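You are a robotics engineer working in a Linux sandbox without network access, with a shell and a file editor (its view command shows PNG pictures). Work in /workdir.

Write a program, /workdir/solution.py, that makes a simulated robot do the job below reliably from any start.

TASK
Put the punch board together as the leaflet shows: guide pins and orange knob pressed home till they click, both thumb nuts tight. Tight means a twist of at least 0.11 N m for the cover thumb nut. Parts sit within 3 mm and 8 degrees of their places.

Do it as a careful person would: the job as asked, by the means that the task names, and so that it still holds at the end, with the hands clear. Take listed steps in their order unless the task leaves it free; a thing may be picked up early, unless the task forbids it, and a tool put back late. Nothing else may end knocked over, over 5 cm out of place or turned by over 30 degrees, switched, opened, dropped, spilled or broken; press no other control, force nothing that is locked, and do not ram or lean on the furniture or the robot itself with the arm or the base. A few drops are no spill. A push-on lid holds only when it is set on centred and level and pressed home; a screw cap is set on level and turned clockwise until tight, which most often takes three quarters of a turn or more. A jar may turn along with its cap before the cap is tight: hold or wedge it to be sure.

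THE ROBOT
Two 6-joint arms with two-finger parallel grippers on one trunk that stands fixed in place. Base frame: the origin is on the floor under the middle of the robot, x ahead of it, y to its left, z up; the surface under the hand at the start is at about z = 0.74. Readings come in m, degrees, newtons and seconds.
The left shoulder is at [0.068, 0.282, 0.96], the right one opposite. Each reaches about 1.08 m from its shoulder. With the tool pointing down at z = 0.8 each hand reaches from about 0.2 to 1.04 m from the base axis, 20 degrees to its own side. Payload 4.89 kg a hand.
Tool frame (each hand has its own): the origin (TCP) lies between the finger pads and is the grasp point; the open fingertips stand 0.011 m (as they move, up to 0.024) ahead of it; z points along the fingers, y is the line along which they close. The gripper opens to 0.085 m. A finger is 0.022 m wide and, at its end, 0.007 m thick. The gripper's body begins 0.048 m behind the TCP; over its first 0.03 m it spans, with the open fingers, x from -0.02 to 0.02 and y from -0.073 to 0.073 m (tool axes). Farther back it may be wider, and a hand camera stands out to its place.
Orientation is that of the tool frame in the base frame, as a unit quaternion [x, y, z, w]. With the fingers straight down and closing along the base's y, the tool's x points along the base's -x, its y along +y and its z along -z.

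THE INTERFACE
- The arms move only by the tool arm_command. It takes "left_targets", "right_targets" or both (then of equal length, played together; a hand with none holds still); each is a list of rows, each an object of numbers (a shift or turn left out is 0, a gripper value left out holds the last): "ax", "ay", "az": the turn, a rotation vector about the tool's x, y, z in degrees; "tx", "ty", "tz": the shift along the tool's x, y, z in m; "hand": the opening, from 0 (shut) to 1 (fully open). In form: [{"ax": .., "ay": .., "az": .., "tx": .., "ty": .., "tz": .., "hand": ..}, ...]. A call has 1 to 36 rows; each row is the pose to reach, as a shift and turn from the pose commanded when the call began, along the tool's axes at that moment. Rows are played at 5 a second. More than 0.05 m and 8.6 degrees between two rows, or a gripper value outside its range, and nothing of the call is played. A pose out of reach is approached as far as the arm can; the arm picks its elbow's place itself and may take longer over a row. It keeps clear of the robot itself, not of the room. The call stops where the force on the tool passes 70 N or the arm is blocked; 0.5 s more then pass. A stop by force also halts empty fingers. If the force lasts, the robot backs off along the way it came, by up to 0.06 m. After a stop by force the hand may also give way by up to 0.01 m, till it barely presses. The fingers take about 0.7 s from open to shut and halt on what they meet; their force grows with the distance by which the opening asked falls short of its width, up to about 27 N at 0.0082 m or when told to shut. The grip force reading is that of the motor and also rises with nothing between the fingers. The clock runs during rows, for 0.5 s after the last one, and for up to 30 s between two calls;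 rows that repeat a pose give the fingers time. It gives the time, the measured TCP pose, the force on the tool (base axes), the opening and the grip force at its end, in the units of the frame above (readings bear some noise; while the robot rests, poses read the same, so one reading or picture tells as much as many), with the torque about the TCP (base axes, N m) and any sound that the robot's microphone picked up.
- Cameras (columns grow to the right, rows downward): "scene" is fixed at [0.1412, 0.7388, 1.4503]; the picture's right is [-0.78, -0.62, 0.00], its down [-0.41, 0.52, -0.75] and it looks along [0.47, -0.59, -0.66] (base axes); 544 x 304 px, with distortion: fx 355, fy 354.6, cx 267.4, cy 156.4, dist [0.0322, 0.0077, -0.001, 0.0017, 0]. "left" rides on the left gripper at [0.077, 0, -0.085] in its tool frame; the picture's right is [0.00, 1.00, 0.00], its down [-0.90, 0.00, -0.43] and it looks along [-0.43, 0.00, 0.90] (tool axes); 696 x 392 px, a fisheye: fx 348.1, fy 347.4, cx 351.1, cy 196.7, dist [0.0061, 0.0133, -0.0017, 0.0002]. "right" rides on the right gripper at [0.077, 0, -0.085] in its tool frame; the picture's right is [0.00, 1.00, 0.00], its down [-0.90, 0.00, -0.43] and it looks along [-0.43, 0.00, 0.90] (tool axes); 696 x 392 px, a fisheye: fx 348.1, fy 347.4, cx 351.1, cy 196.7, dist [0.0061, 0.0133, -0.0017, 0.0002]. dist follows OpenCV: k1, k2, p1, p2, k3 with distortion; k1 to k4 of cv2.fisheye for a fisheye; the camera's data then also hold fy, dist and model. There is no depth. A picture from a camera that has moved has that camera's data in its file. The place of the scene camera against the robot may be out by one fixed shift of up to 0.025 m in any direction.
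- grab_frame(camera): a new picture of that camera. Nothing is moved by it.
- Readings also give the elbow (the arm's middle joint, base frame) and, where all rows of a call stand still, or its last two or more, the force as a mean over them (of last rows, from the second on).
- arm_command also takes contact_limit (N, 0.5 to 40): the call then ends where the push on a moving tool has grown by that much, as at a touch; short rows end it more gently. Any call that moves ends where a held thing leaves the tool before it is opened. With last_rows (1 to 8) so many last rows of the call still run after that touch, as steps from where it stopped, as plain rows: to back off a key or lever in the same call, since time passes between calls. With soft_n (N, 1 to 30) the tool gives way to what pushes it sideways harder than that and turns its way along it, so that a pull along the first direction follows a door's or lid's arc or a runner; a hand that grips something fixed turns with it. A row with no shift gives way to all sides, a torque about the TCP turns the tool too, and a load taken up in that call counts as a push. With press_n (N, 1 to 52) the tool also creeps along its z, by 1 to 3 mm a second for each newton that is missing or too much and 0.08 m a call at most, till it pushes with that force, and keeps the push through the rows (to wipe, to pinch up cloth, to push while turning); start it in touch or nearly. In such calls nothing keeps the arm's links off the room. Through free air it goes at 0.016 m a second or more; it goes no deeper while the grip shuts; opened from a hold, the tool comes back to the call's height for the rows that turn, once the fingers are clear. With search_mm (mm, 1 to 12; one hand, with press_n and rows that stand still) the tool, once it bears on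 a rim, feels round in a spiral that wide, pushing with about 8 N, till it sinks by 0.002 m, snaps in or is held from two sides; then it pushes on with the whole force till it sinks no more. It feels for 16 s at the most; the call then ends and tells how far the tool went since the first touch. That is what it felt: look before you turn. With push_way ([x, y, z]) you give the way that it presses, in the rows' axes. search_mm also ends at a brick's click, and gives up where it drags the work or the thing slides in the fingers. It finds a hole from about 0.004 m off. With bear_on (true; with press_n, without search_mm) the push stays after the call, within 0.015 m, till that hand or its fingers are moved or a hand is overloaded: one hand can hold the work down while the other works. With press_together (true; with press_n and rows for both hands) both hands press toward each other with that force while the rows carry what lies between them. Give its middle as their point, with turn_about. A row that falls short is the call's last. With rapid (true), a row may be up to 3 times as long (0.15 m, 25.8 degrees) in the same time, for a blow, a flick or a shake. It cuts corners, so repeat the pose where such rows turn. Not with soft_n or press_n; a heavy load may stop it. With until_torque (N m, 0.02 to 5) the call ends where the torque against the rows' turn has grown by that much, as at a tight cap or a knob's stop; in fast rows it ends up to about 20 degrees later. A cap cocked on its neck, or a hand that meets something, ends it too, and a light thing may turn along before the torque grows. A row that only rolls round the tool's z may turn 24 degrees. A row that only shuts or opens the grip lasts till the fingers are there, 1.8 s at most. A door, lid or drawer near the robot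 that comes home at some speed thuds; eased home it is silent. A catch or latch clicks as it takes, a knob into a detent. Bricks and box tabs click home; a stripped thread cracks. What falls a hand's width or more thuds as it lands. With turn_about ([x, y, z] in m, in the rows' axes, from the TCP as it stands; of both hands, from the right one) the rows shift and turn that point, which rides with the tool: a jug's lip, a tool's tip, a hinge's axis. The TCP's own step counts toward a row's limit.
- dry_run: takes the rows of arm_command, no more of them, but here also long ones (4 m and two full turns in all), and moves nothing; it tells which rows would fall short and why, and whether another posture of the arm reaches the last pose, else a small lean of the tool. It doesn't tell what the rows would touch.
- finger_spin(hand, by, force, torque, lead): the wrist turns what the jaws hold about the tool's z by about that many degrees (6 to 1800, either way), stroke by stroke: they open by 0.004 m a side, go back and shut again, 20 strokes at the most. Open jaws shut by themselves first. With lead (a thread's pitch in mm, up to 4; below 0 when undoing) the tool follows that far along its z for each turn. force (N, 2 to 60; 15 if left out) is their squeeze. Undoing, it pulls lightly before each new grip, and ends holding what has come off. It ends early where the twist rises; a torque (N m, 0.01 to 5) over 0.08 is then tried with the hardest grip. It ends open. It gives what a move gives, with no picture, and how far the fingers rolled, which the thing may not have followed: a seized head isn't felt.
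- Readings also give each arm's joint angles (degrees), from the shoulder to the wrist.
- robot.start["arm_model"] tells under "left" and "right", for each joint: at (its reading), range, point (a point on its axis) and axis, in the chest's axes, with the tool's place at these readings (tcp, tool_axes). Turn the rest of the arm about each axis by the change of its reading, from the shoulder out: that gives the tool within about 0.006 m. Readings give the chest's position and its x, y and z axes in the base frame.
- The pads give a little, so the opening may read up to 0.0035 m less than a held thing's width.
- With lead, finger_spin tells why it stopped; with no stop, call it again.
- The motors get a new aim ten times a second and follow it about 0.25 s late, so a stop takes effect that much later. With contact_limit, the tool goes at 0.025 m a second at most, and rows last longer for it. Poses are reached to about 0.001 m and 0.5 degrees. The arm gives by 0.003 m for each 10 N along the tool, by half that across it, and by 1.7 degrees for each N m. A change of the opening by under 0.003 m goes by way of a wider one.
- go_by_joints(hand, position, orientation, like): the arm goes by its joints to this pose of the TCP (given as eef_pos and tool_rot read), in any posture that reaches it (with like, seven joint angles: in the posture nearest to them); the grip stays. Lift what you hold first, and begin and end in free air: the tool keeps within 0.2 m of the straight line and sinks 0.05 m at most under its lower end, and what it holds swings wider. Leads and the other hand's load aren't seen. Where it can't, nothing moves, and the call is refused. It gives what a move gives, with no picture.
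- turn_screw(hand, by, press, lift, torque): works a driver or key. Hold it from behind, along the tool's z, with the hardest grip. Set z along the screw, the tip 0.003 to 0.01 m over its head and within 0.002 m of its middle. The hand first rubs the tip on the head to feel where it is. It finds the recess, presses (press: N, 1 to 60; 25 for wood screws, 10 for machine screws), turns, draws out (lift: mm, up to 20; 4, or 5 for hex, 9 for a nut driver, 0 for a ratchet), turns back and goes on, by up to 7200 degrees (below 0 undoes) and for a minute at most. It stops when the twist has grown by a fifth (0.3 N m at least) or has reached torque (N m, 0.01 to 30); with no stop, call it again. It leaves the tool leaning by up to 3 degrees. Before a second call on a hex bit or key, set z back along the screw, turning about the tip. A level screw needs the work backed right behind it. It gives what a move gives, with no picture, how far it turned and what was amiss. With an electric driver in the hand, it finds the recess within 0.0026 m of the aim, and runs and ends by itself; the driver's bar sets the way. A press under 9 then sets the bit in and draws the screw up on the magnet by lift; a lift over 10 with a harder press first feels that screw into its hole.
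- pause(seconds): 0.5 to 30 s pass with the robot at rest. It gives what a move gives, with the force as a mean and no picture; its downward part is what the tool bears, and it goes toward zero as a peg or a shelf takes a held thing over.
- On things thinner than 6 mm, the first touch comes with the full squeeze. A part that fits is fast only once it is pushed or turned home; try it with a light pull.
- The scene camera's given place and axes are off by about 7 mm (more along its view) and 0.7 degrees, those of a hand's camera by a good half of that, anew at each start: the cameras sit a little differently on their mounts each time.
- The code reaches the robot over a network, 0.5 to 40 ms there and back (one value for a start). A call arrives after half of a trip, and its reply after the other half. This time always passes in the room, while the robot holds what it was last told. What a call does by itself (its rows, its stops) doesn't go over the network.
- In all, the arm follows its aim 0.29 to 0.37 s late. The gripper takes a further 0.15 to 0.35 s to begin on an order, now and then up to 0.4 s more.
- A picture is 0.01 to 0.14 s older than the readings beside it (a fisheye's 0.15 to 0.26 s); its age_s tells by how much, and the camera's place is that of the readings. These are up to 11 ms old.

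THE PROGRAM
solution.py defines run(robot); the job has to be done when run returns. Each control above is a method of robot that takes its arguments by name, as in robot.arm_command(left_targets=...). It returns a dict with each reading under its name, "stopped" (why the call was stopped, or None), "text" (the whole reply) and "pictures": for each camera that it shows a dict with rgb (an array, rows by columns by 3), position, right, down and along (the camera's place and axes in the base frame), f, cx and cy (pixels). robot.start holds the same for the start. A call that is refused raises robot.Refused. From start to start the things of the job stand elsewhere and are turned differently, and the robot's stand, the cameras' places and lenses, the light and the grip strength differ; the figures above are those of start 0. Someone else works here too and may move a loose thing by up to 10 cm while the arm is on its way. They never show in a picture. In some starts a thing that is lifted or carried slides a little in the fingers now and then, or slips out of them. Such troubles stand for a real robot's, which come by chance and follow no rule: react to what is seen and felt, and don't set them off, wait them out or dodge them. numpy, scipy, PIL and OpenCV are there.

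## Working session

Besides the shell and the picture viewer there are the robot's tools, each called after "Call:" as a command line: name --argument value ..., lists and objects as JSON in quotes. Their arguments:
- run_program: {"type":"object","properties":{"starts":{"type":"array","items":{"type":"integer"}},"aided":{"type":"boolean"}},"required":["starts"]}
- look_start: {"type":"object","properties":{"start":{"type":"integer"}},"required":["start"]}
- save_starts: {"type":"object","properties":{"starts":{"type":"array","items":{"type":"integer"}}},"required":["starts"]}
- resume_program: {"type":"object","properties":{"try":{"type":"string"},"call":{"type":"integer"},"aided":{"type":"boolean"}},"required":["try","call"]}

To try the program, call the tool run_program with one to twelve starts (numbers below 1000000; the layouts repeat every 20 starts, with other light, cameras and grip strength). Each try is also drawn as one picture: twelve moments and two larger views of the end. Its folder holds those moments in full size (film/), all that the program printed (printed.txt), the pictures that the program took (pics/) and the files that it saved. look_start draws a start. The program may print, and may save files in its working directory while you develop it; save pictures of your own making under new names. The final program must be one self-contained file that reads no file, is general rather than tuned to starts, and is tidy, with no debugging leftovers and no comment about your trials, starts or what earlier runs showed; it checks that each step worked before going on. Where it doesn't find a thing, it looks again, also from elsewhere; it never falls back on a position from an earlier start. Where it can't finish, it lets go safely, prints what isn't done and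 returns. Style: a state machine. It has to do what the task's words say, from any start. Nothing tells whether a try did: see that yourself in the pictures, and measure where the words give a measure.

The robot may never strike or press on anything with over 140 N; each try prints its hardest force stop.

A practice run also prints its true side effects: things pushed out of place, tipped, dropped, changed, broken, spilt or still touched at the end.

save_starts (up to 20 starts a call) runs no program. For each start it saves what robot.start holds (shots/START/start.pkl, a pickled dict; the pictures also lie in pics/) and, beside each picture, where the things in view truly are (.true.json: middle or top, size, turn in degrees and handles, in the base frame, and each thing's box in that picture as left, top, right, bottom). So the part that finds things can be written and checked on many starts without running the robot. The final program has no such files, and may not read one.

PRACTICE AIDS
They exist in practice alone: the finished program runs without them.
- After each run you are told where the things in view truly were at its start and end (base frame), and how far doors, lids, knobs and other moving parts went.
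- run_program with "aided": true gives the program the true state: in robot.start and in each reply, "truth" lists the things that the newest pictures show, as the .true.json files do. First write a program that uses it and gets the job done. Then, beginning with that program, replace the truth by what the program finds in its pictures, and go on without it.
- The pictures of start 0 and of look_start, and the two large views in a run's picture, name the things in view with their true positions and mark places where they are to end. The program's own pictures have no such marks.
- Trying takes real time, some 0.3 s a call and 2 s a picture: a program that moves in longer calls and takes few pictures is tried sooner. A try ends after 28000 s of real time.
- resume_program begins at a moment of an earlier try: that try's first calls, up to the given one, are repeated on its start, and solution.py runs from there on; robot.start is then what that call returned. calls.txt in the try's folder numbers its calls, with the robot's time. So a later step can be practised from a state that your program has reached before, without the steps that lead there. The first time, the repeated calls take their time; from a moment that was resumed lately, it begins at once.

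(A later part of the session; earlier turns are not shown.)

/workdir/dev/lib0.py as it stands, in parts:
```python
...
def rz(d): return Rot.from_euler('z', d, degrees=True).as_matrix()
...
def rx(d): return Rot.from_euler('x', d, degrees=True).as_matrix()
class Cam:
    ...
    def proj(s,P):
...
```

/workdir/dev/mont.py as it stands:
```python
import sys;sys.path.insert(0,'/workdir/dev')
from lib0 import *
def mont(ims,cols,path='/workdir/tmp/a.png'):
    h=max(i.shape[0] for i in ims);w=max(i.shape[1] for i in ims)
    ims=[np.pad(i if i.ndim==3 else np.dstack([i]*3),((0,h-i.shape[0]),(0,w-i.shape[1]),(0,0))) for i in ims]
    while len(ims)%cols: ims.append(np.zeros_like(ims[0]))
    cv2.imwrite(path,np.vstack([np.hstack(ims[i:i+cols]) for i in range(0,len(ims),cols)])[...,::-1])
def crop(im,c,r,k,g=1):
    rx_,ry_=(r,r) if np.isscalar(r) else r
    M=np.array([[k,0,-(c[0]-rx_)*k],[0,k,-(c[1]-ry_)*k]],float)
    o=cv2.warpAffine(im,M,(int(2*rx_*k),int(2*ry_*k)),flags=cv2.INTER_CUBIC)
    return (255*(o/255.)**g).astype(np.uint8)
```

View /workdir/tmp/a.png

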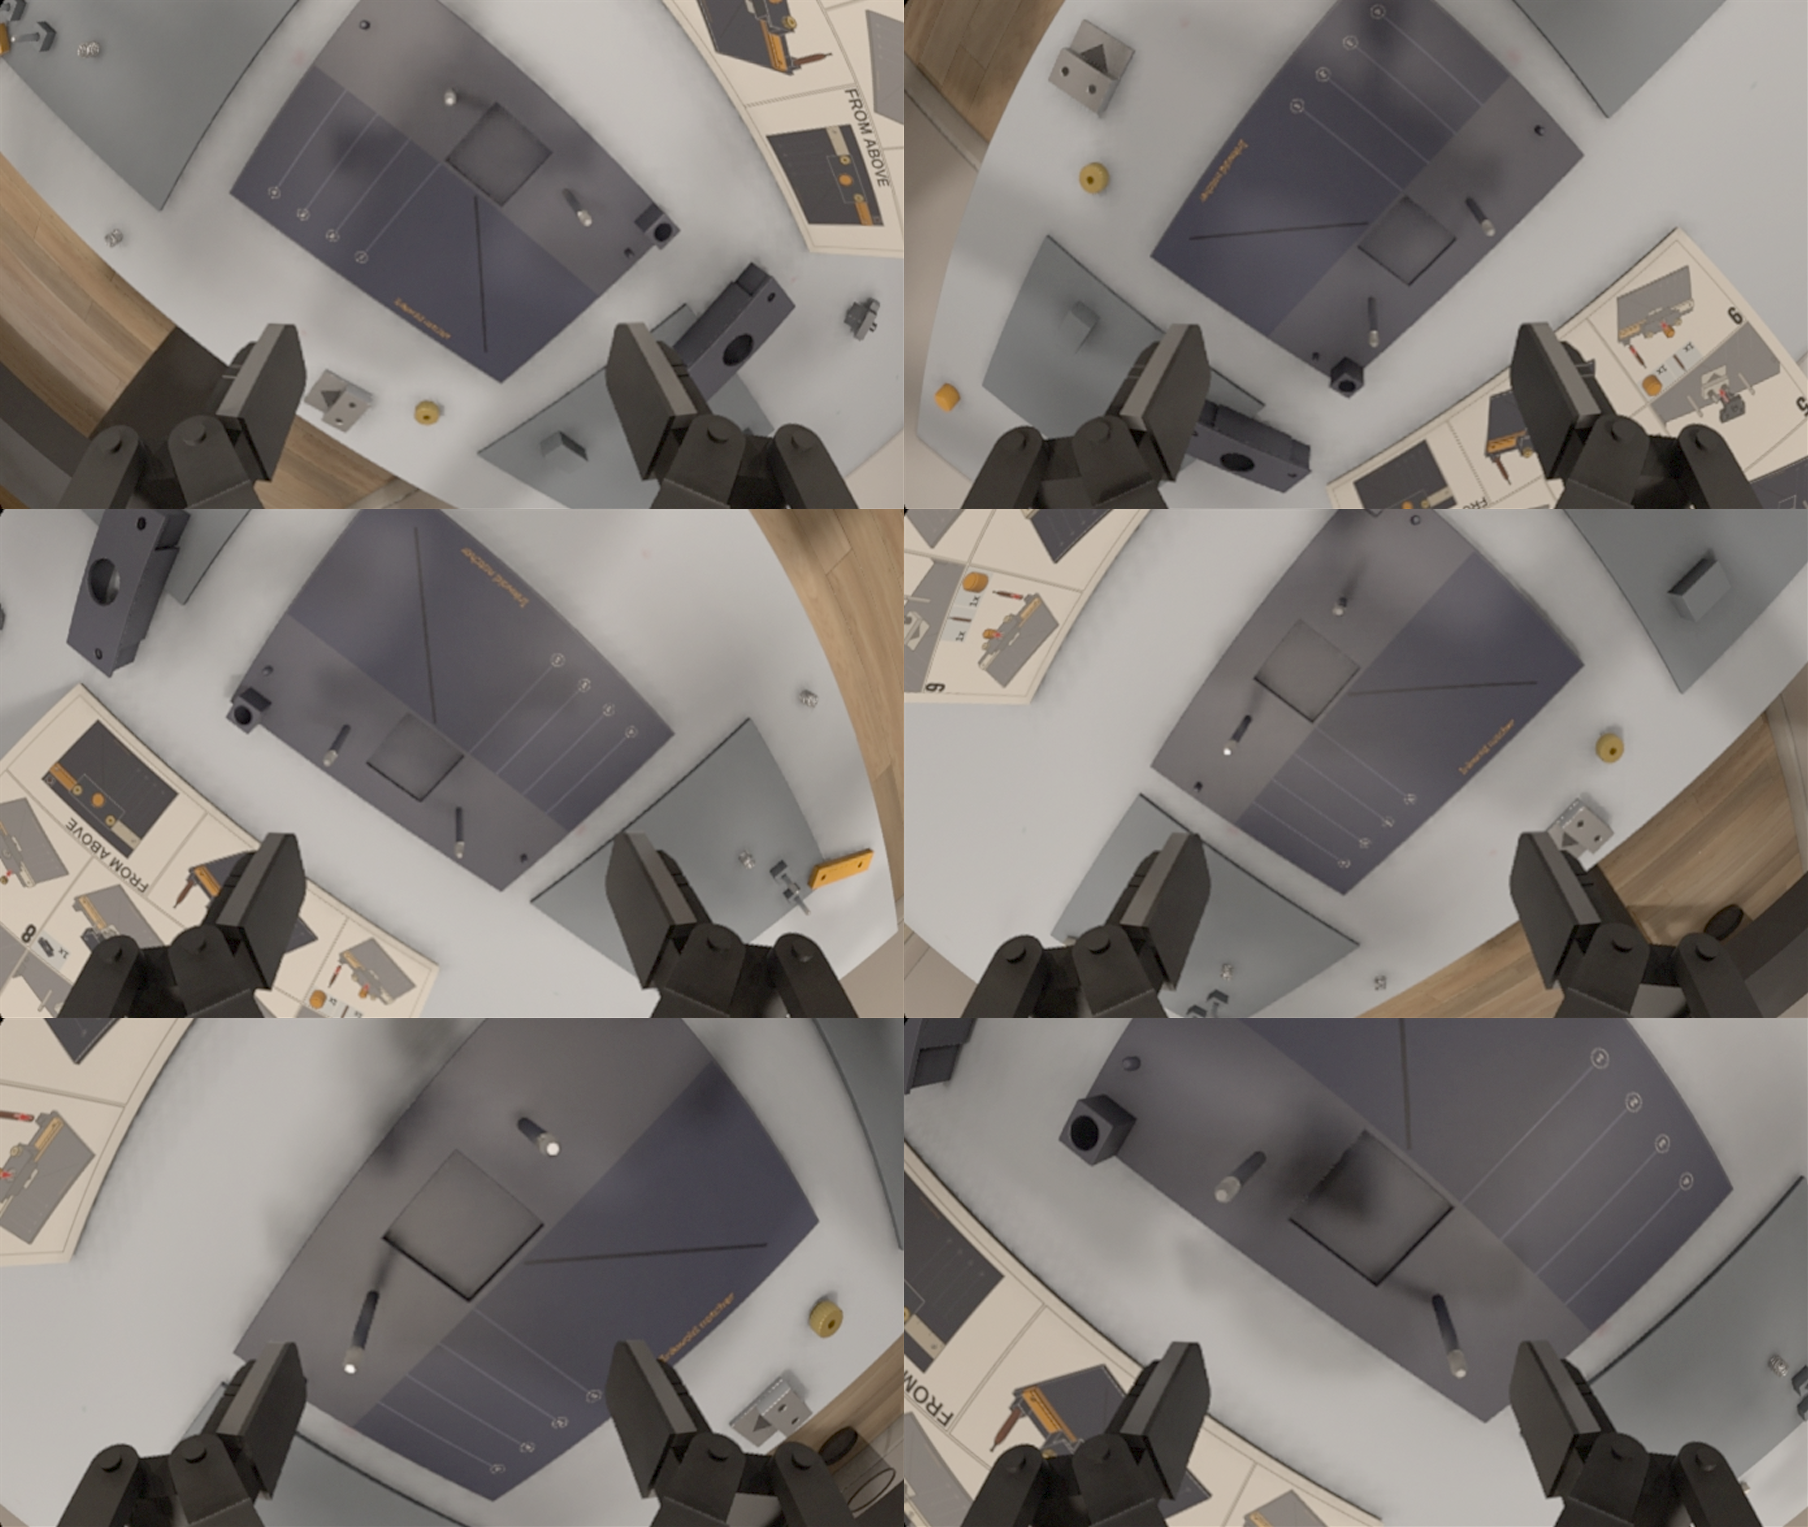

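View /workdir/tmp/b.png

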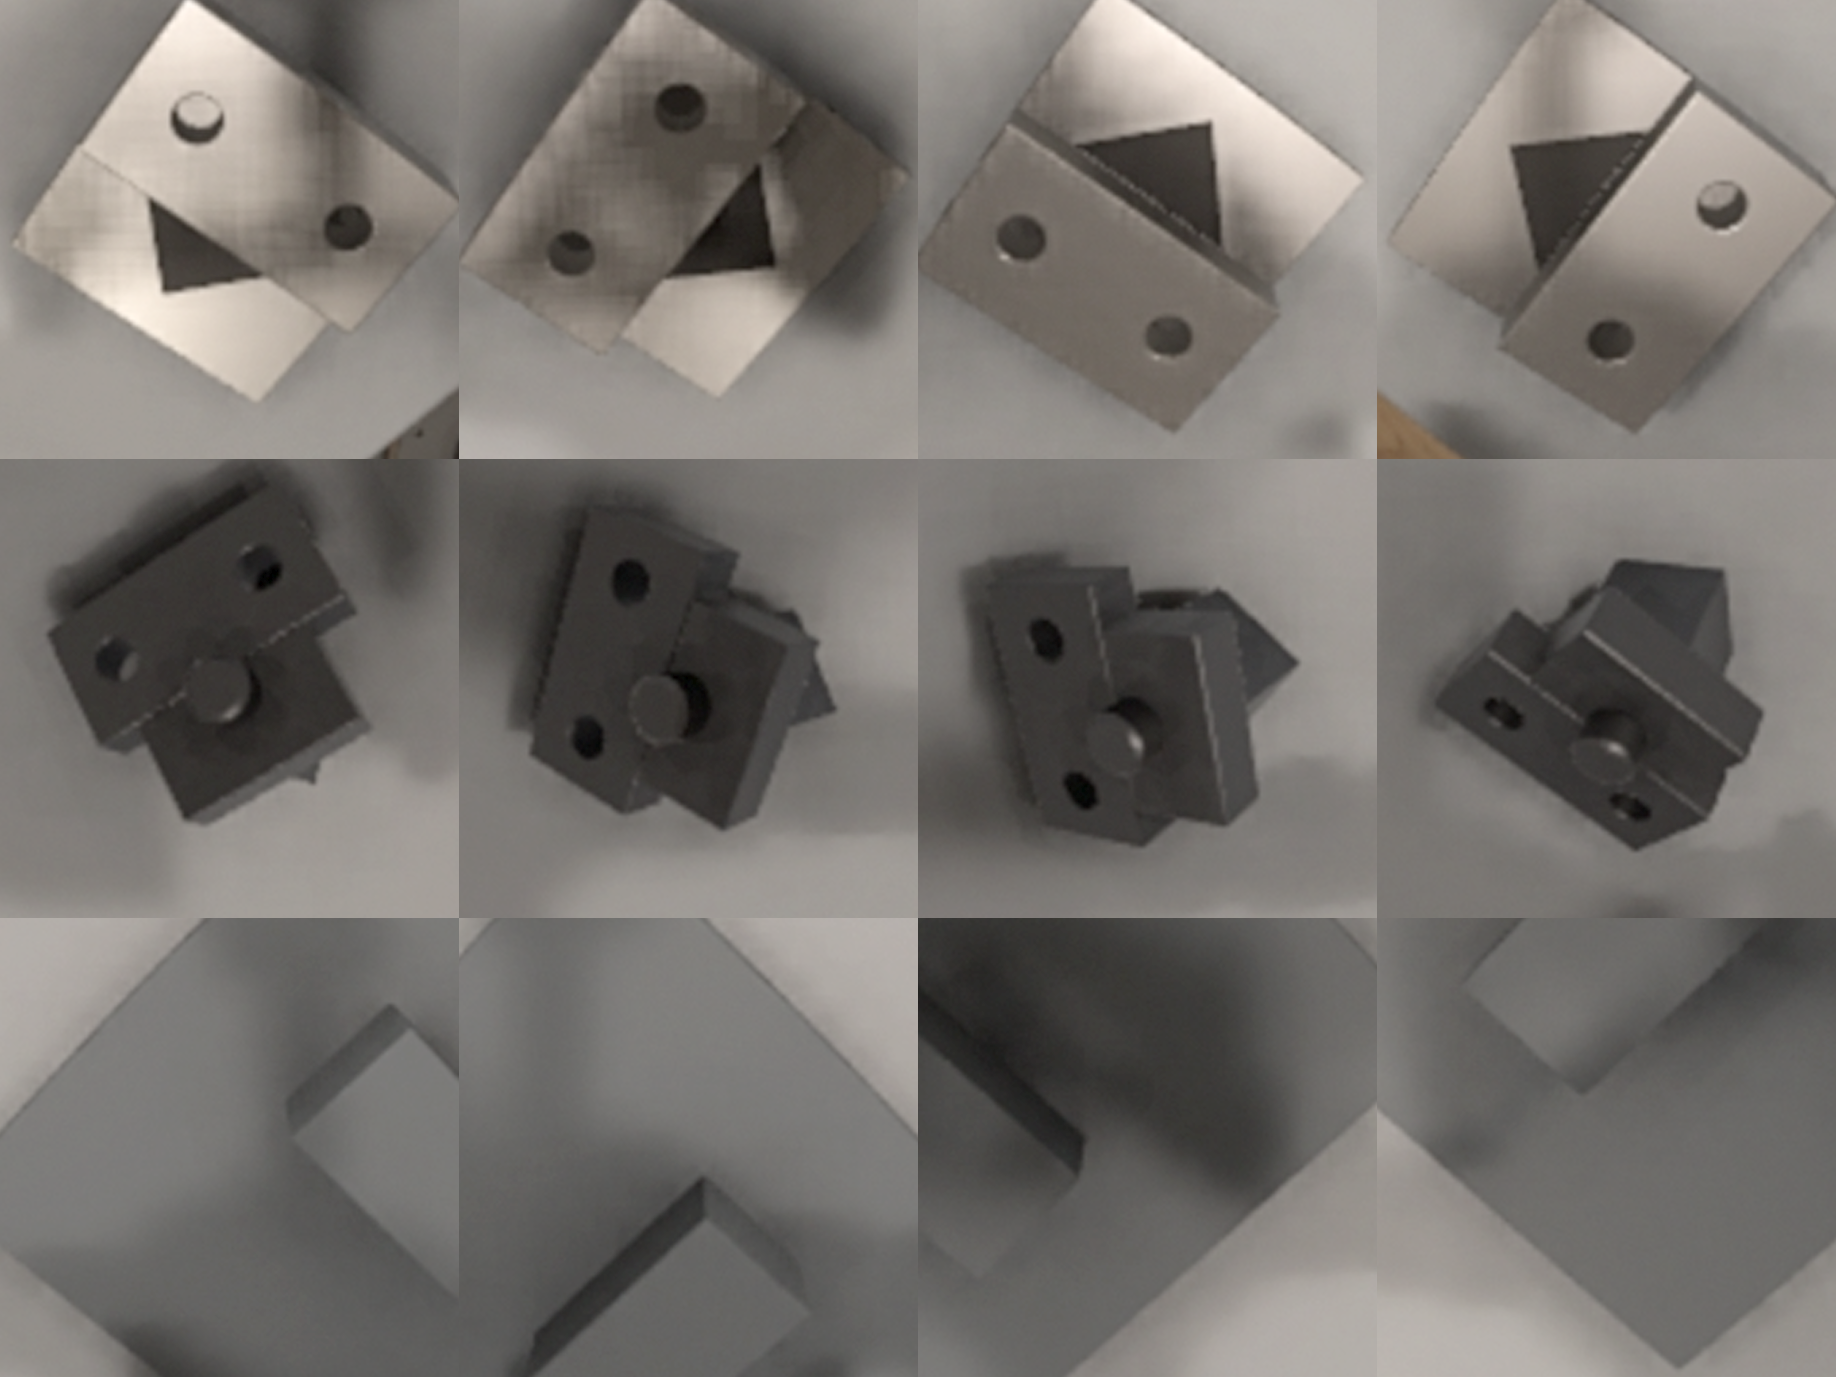

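View /workdir/tmp/c.png

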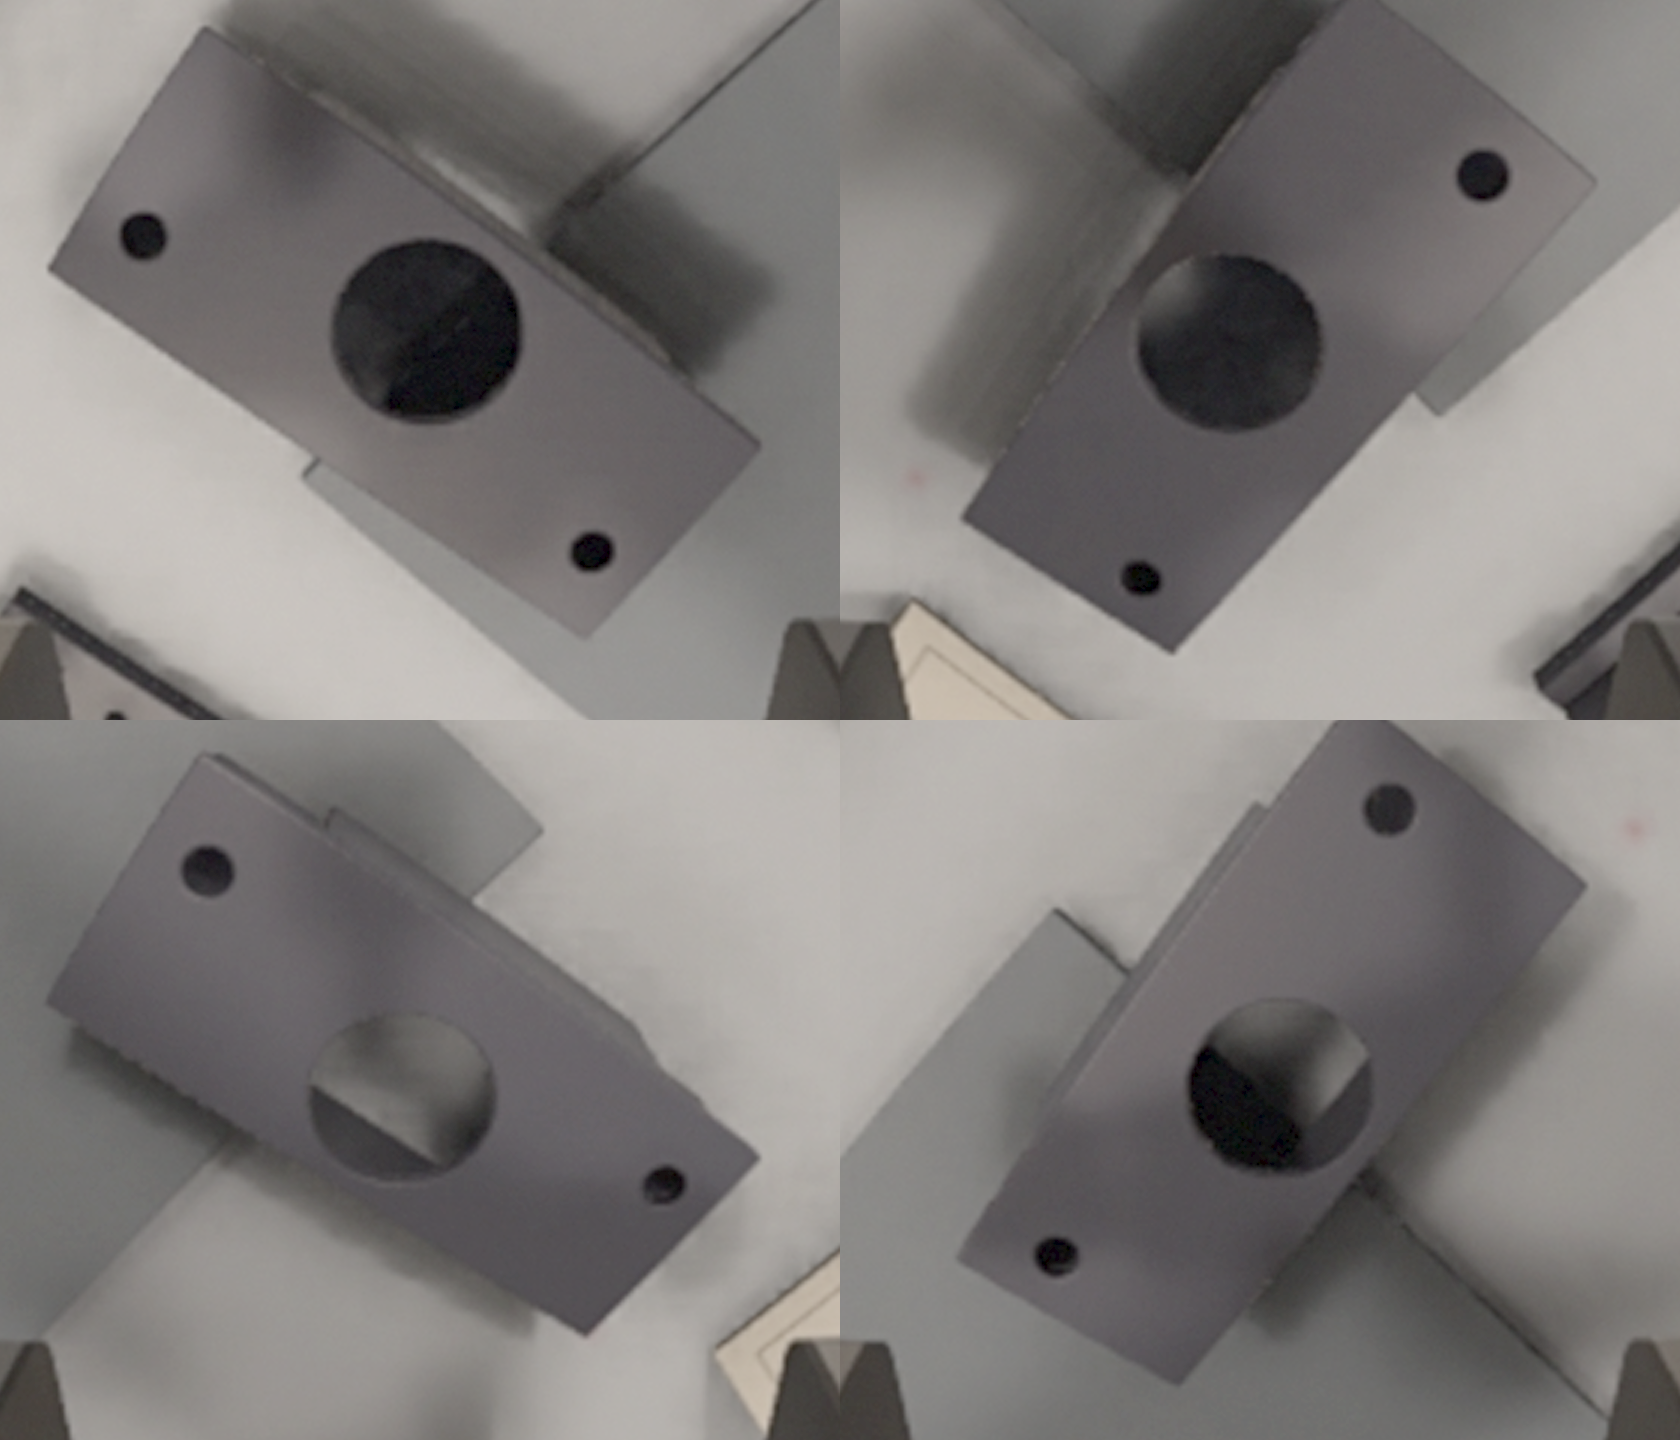

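View /workdir/tmp/d.png

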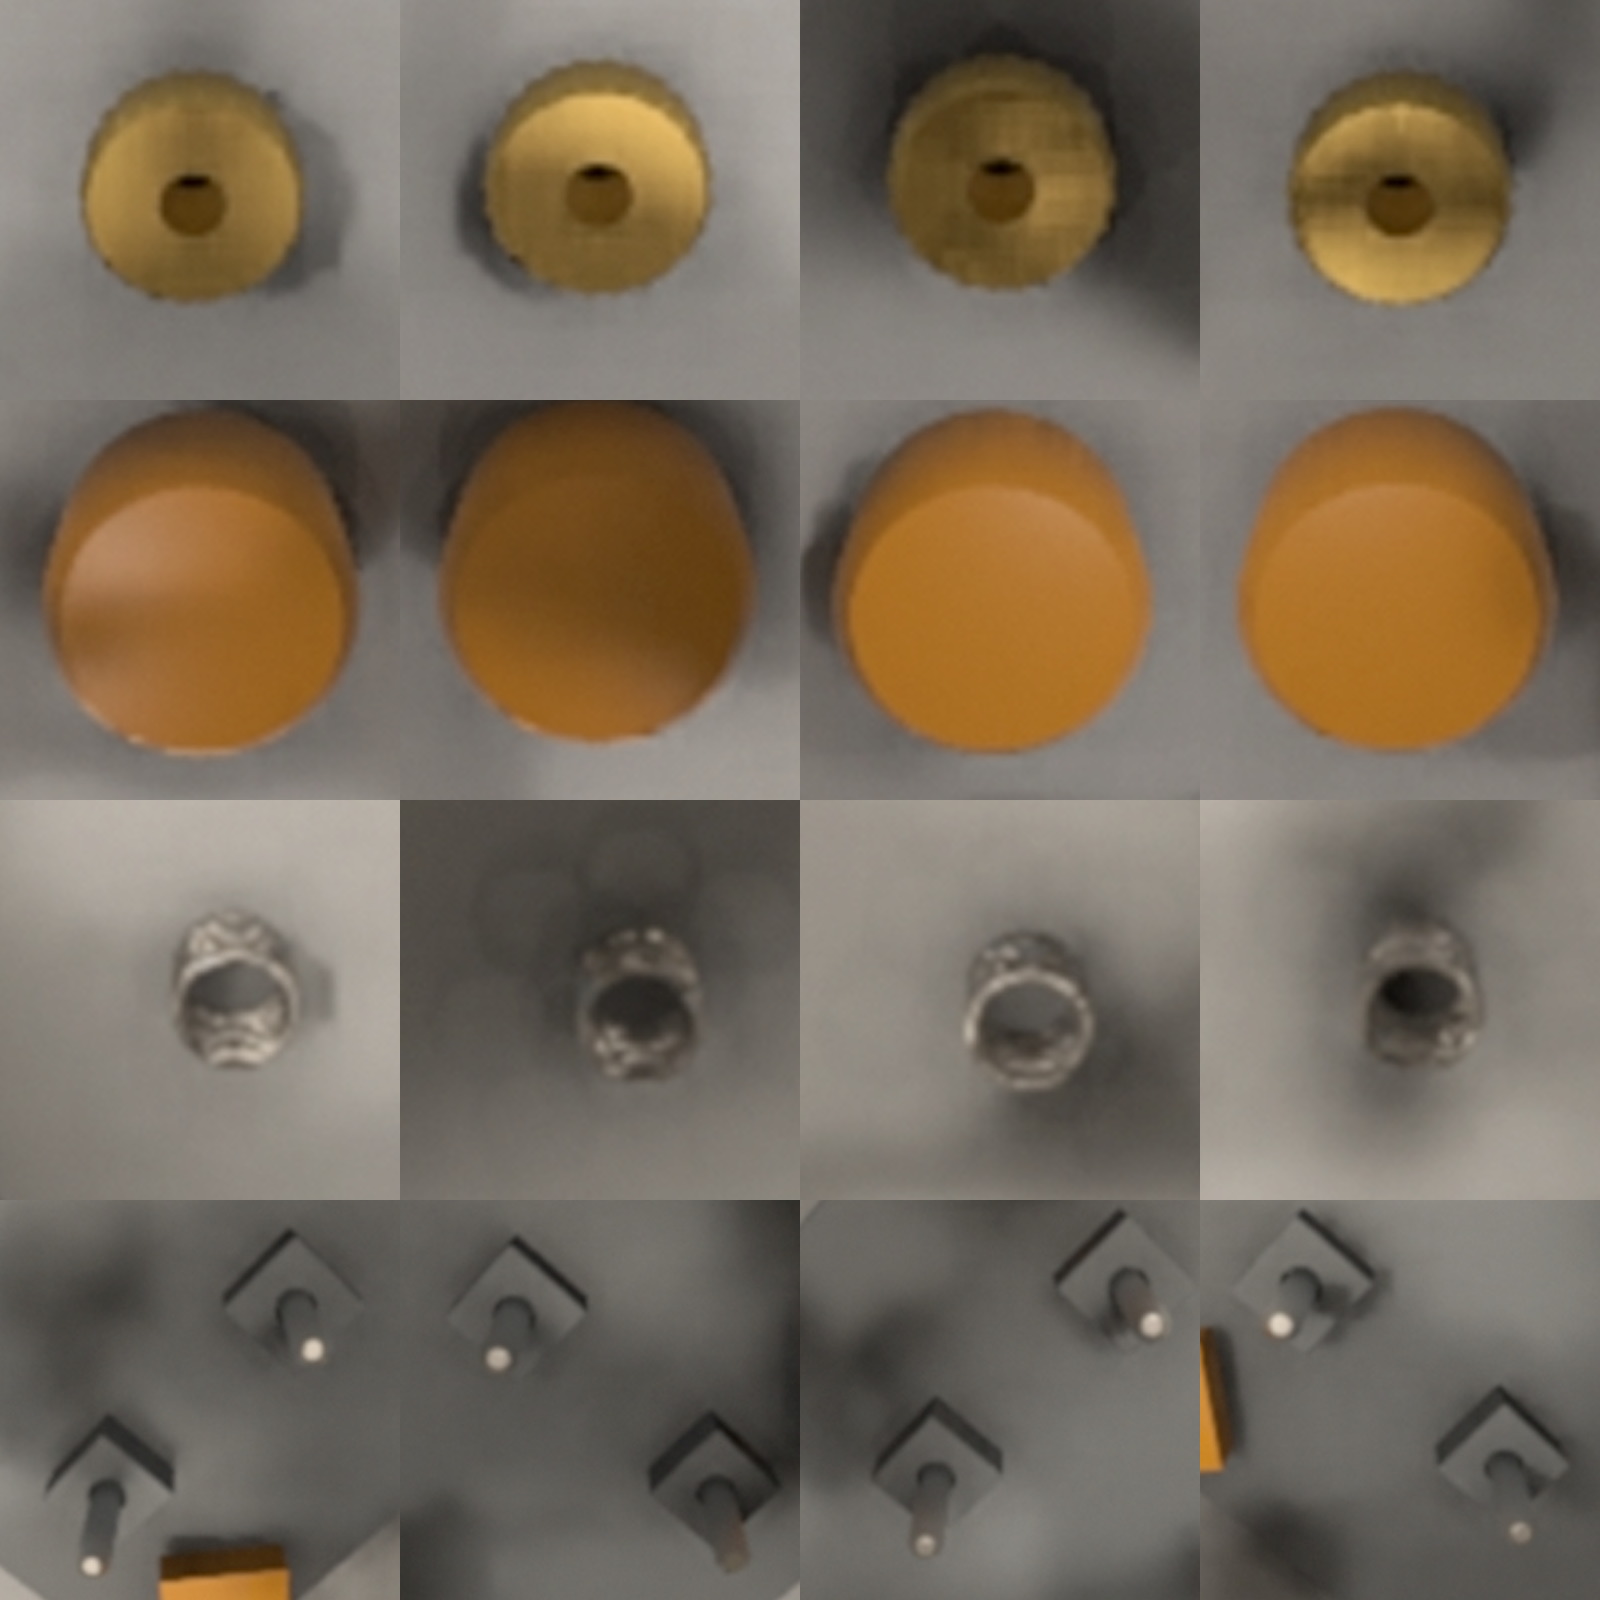

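```bash
cd /workdir; python3 - <<'E'
import sys;sys.path.insert(0,'dev')
from mont import *
L=pickle.load(open('runs/004_start9/log.pkl','rb'))
def g(t): return [p for p in L if p['tag']==t]
mont([crop(p['rgb'],(351,162),(140,140),1.5,0.8) for p in g('cm')+g('inch')+g('stylus')],4,'tmp/a.png')
ims=[]
for s in range(20):
    d=pickle.load(open(f'shots/{s}/start.pkl','rb'));p=d['pictures']['left' if s%2==0 else 'right']
    ims.append(cv2.resize(p['rgb'],None,fx=.66,fy=.66,interpolation=cv2.INTER_AREA))
    print(s,[ (np.round(Rot.from_quat(d[h+'_tool_rot']).as_matrix().T@(d['pictures'][h]['position']-d[h+'_eef_pos'])*1000,1),d['pictures'][h]['cx'],d['pictures'][h]['dist'][0]) for h in('left','right')],d['pictures']['scene']['f'])
mont(ims,4,'tmp/b.png')
E
```

```text
0 [(array([ 75.9,  -0.1, -83.8]), 351.1, np.float64(0.0061)), (array([ 77.2,  -0.9, -85.5]), 351.1, np.float64(0.0061))] 355.0
1 [(array([ 76.7,   0.6, -84. ]), 351.1, np.float64(0.0061)), (array([ 76.2,  -0.5, -85.9]), 351.1, np.float64(0.0061))] 266.6
2 [(array([ 76. ,   0. , -83.9]), 351.1, np.float64(0.0061)), (array([ 76.4,  -0.6, -85.4]), 351.1, np.float64(0.0061))] 404.6
3 [(array([ 76.6,   0.7, -84.1]), 351.1, np.float64(0.0061)), (array([ 76.5,  -0.3, -85.4]), 351.1, np.float64(0.0061))] 410.4
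4 [(array([ 77.3,  -0.6, -83.6]), 351.1, np.float64(0.0061)), (array([ 77.5,   0.5, -85.4]), 351.1, np.float64(0.0061))] 410.4
5 [(array([ 76. ,   0.2, -84. ]), 351.1, np.float64(0.0061)), (array([ 76.5,  -1. , -85.9]), 351.1, np.float64(0.0061))] 392.4
6 [(array([ 76.8,   0.5, -84. ]), 351.1, np.float64(0.0061)), (array([ 76.4,   0. , -85.7]), 351.1, np.float64(0.0061))] 410.4
7 [(array([ 77.6,  -0.6, -84.1]), 351.1, np.float64(0.0061)), (array([ 77.4,   0.6, -85.2]), 351.1, np.float64(0.0061))] 410.4
8 [(array([ 77.3,  -0.4, -83.8]), 351.1, np.float64(0.0061)), (array([ 77.4,   0.5, -85.5]), 351.1, np.float64(0.0061))] 285.1
9 [(array([ 77.6,   0.4, -84.1]), 351.1, np.float64(0.0061)), (array([ 76.2,   0.8, -85.7]), 351.1, np.float64(0.0061))] 406.2
10 [(array([ 77.7,   0.6, -83.7]), 351.1, np.float64(0.0061)), (array([ 76.3,   1. , -85.6]), 351.1, np.float64(0.0061))] 410.4
11 [(array([ 77.3,   0.1, -84.1]), 351.1, np.float64(0.0061)), (array([ 76.7,   0.6, -85.4]), 351.1, np.float64(0.0061))] 410.4
12 [(array([ 76.4,  -0.6, -84. ]), 351.1, np.float64(0.0061)), (array([ 77.5,  -0.5, -85.8]), 351.1, np.float64(0.0061))] 399.3
13 [(array([ 76.5,   0.2, -84.3]), 351.1, np.float64(0.0061)), (array([ 76.8,  -0.2, -85.4]), 351.1, np.float64(0.0061))] 265.1
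14 [(array([ 77.4,  -0.2, -84.1]), 351.1, np.float64(0.0061)), (array([ 76.7,   0.6, -85.5]), 351.1, np.float64(0.0061))] 410.4
15 [(array([ 77.2,   0.7, -83.9]), 351.1, np.float64(0.0061)), (array([ 76.3,   0. , -85.5]), 351.1, np.float64(0.0061))] 410.4
16 [(array([ 77.1,  -0.7, -83.8]), 351.1, np.float64(0.0061)), (array([ 77.6,   0.3, -85.9]), 351.1, np.float64(0.0061))] 300.4
17 [(array([ 76.5,   0.8, -84. ]), 351.1, np.float64(0.0061)), (array([ 76.2,   0. , -85.8]), 351.1, np.float64(0.0061))] 273.1
18 [(array([ 77.3,  -0.2, -84.3]), 351.1, np.float64(0.0061)), (array([ 76.6,   0.7, -85.7]), 351.1, np.float64(0.0061))] 262.9
19 [(array([ 76.4,  -0.5, -84. ]), 351.1, np.float64(0.0061)), (array([ 77.3,  -0.6, -85.5]), 351.1, np.float64(0.0061))] 407.5
```

View /workdir/tmp/a.png

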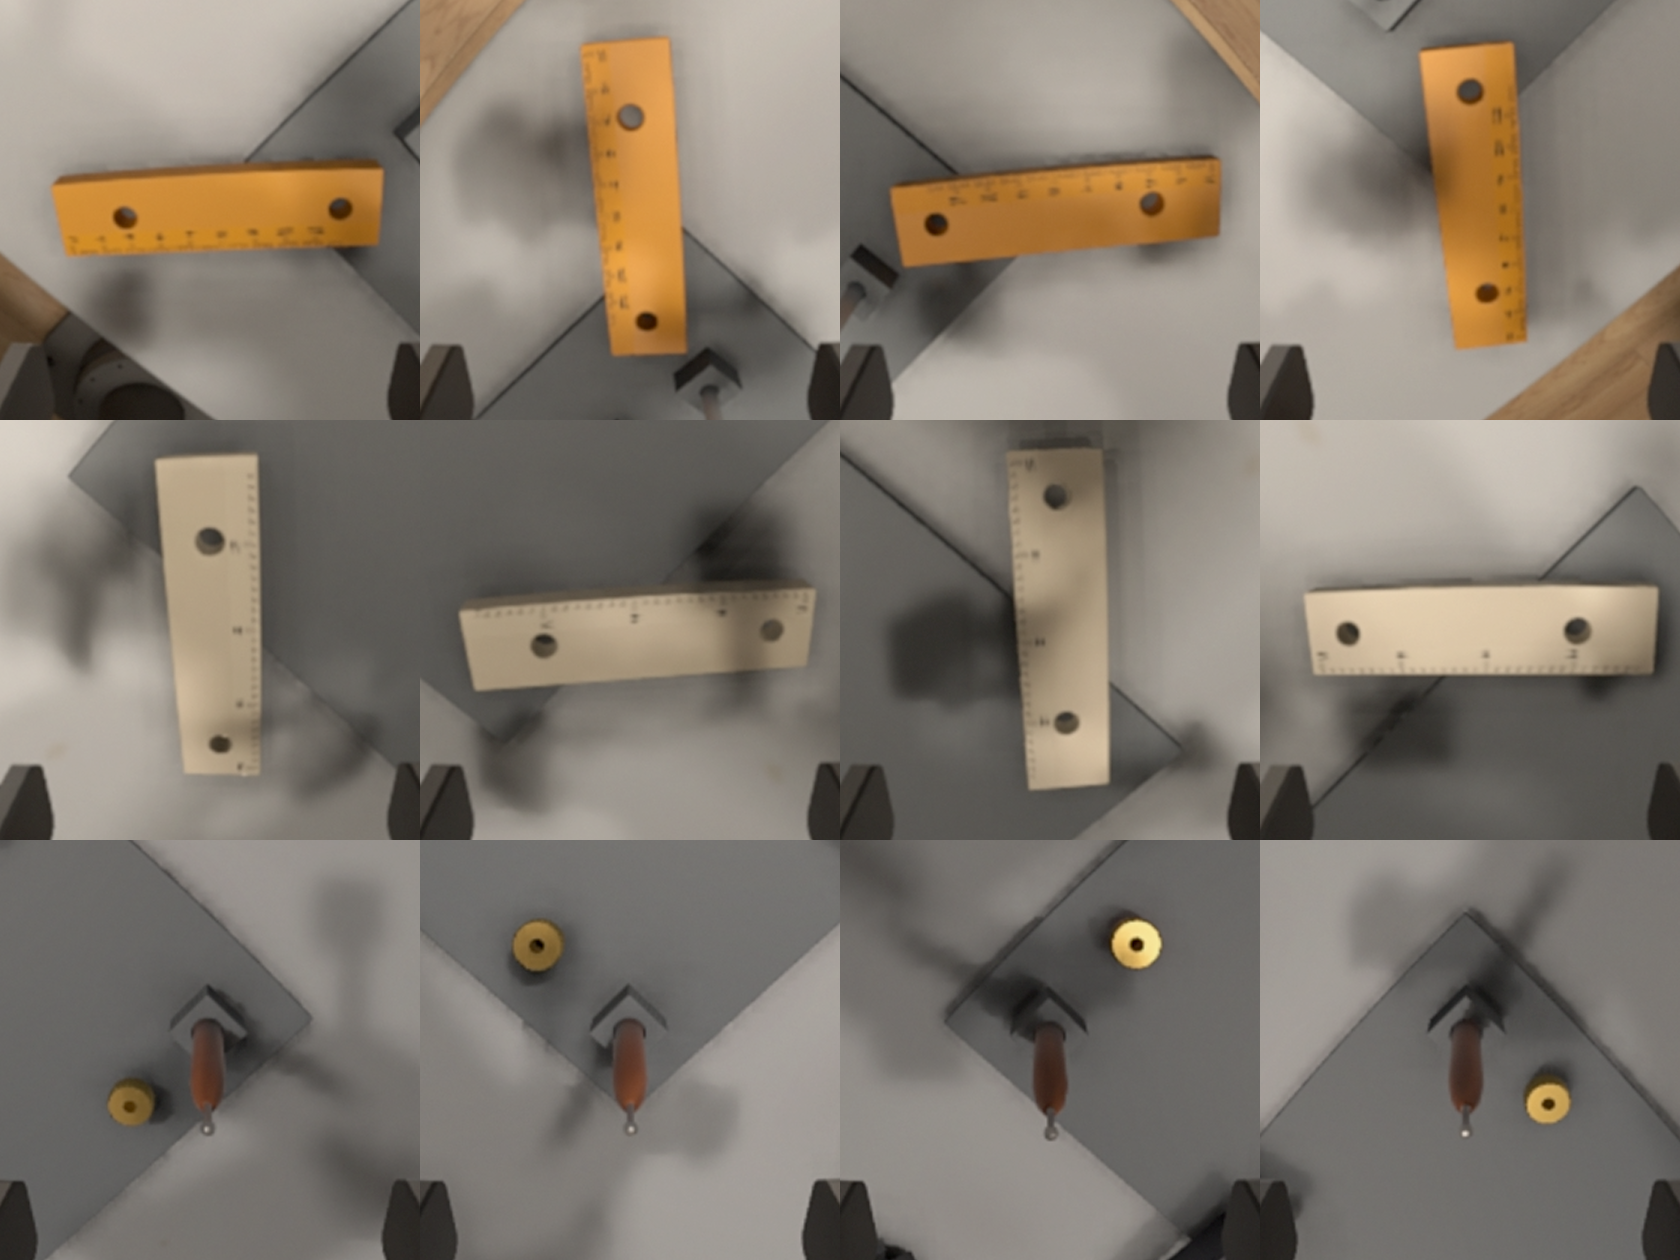

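View /workdir/tmp/b.png

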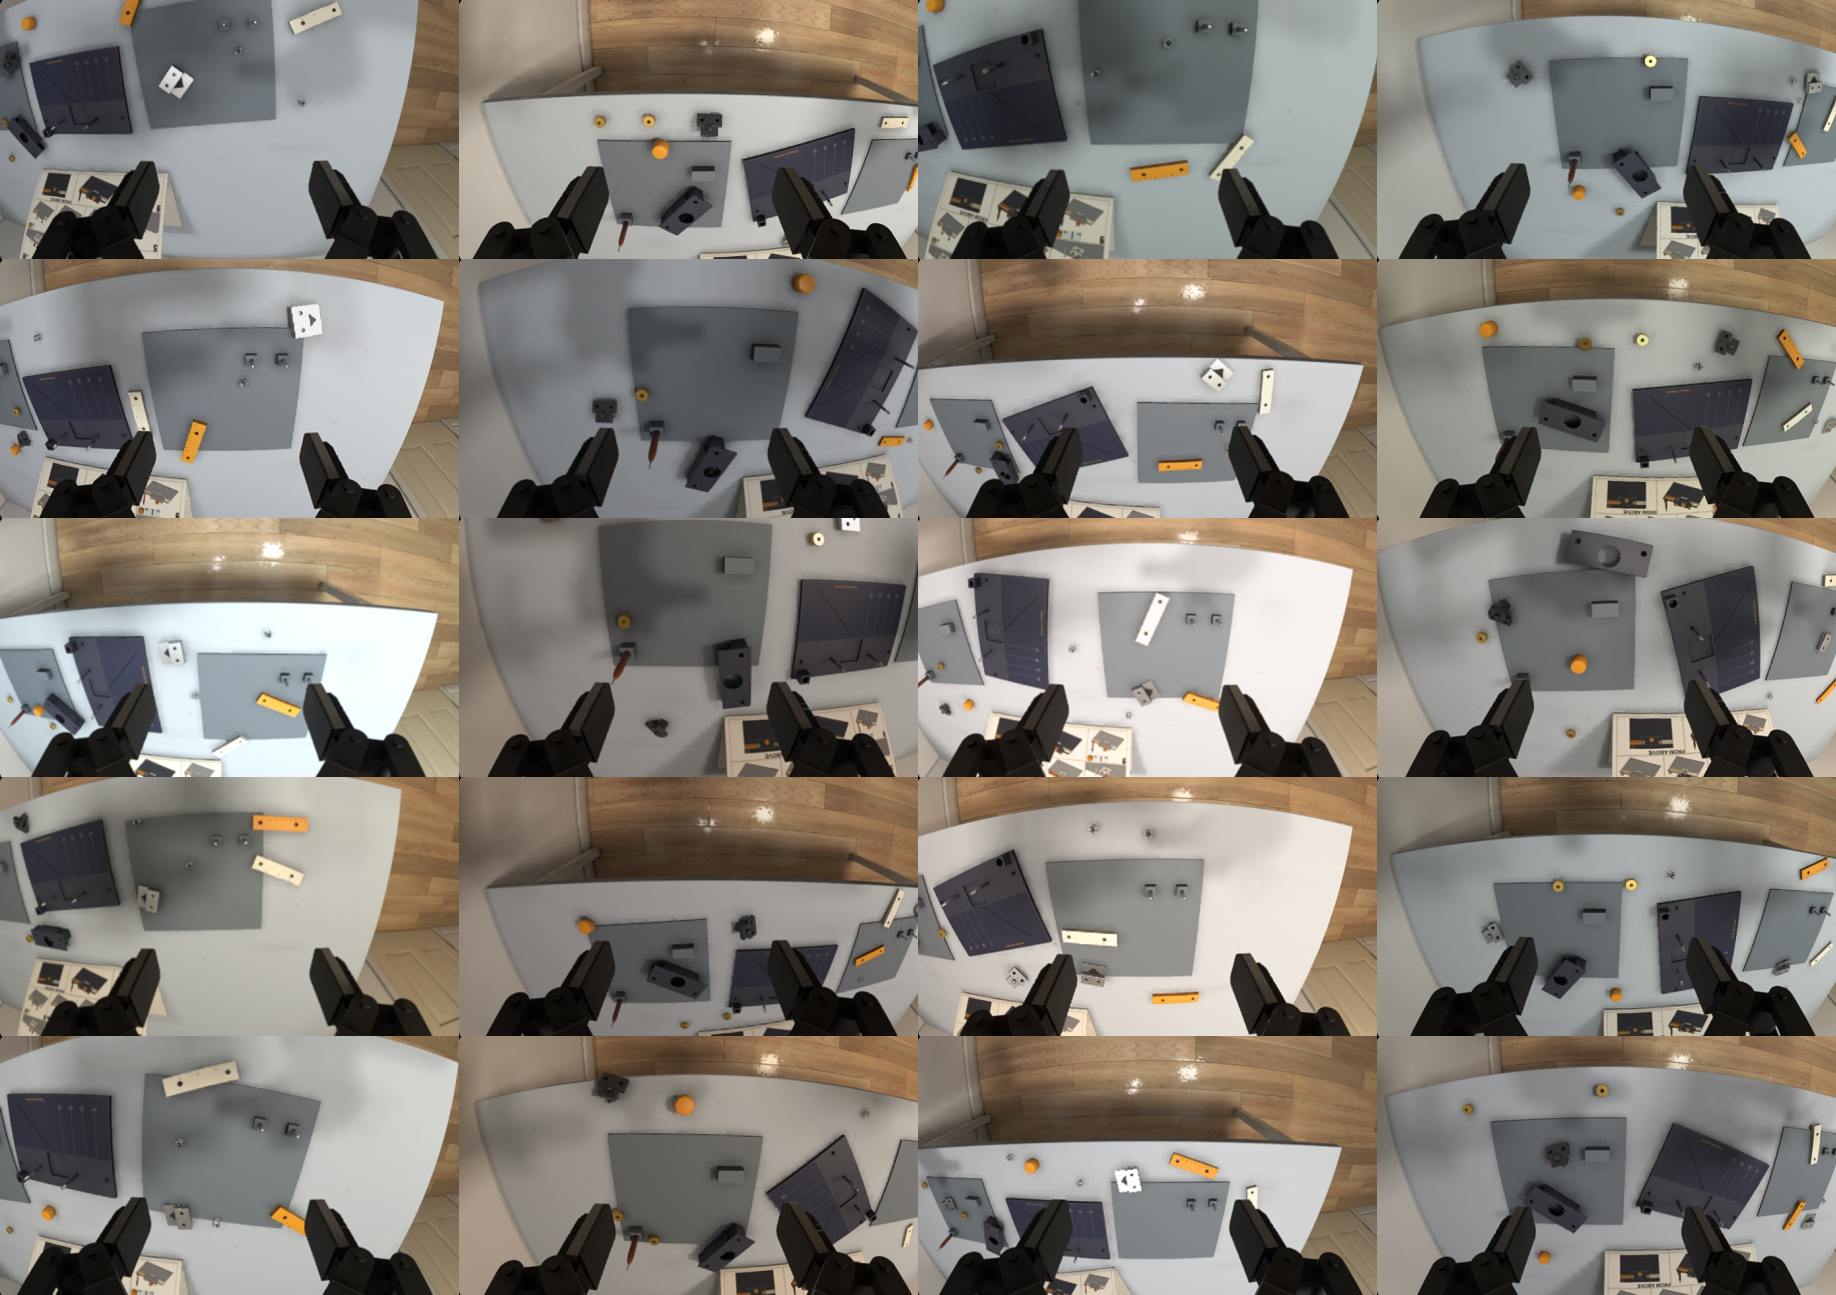

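```bash
cd /workdir; cat >> dev/mont.py <<'E'
def ortho(c,o,R,xr,yr,res,g=0.6,grid=10):
    X,Y=np.meshgrid(np.arange(xr[0],xr[1],res),np.arange(yr[1],yr[0],-res))
    P=np.array(o)+np.stack([X,Y,0*X],-1)/1000@R.T;uv=c.proj(P).astype(np.float32)
    im=cv2.remap(c.rgb,uv[...,0],uv[...,1],cv2.INTER_CUBIC);im=(255*(im/255.)**g).astype(np.uint8)
    if grid:
        for x in range(int(np.ceil(xr[0]/grid))*grid,xr[1],grid):
            cv2.putText(im,str(x),(int((x-xr[0])/res)-8,10),0,0.35,(0,255,0))
            for y in range(int(np.ceil(yr[0]/grid))*grid,yr[1],grid):
                cv2.circle(im,(round((x-xr[0])/res),round((yr[1]-y)/res)),1,(0,255,0),-1)
                cv2.putText(im,str(y),(0,int((yr[1]-y)/res)+3),0,0.35,(0,255,0))
    return im
E
python3 - <<'E'
import sys;sys.path.insert(0,'dev')
from mont import *
L=pickle.load(open('runs/004_start9/log.pkl','rb'))
def g(t): return [Cam(p) for p in L if p['tag']==t]
mont([ortho(c,[.74,-.061,.75],rz(-86),(-145,145),(-105,115),.33,grid=20) for c in [g('base')[0],g('base')[3],g('pocket')[1],g('holder')[0]]],2)
ims=[ortho(g('die')[i],[.538,-.114,z],rz(-172),(-32,32),(-32,32),.15) for i,z in((2,.755),(2,.744))]
Rp=rz(-147)@rx(-36)
ims+=[ortho(g('punch')[i],np.array([0.963, -0.443, 0.751])+Rp@[0,0,.010],Rp,(-32,32),(-32,32),.15,.5) for i in(0,2)]
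a=np.hstack(ims)
ims=[ortho(g('cover')[0],[.825,-.3,.778],rz(8),(-71,71),(-35,35),.25),ortho(g('cm')[0],[.556,.358,.755],rz(-41),(-71,71),(-35,35),.25),ortho(g('inch')[3],[.748,.37,.755],rz(-43),(-71,71),(-35,35),.25)]
mont([a,np.hstack(ims)],1,'tmp/b.png')
E
```

```text
(no output)
```

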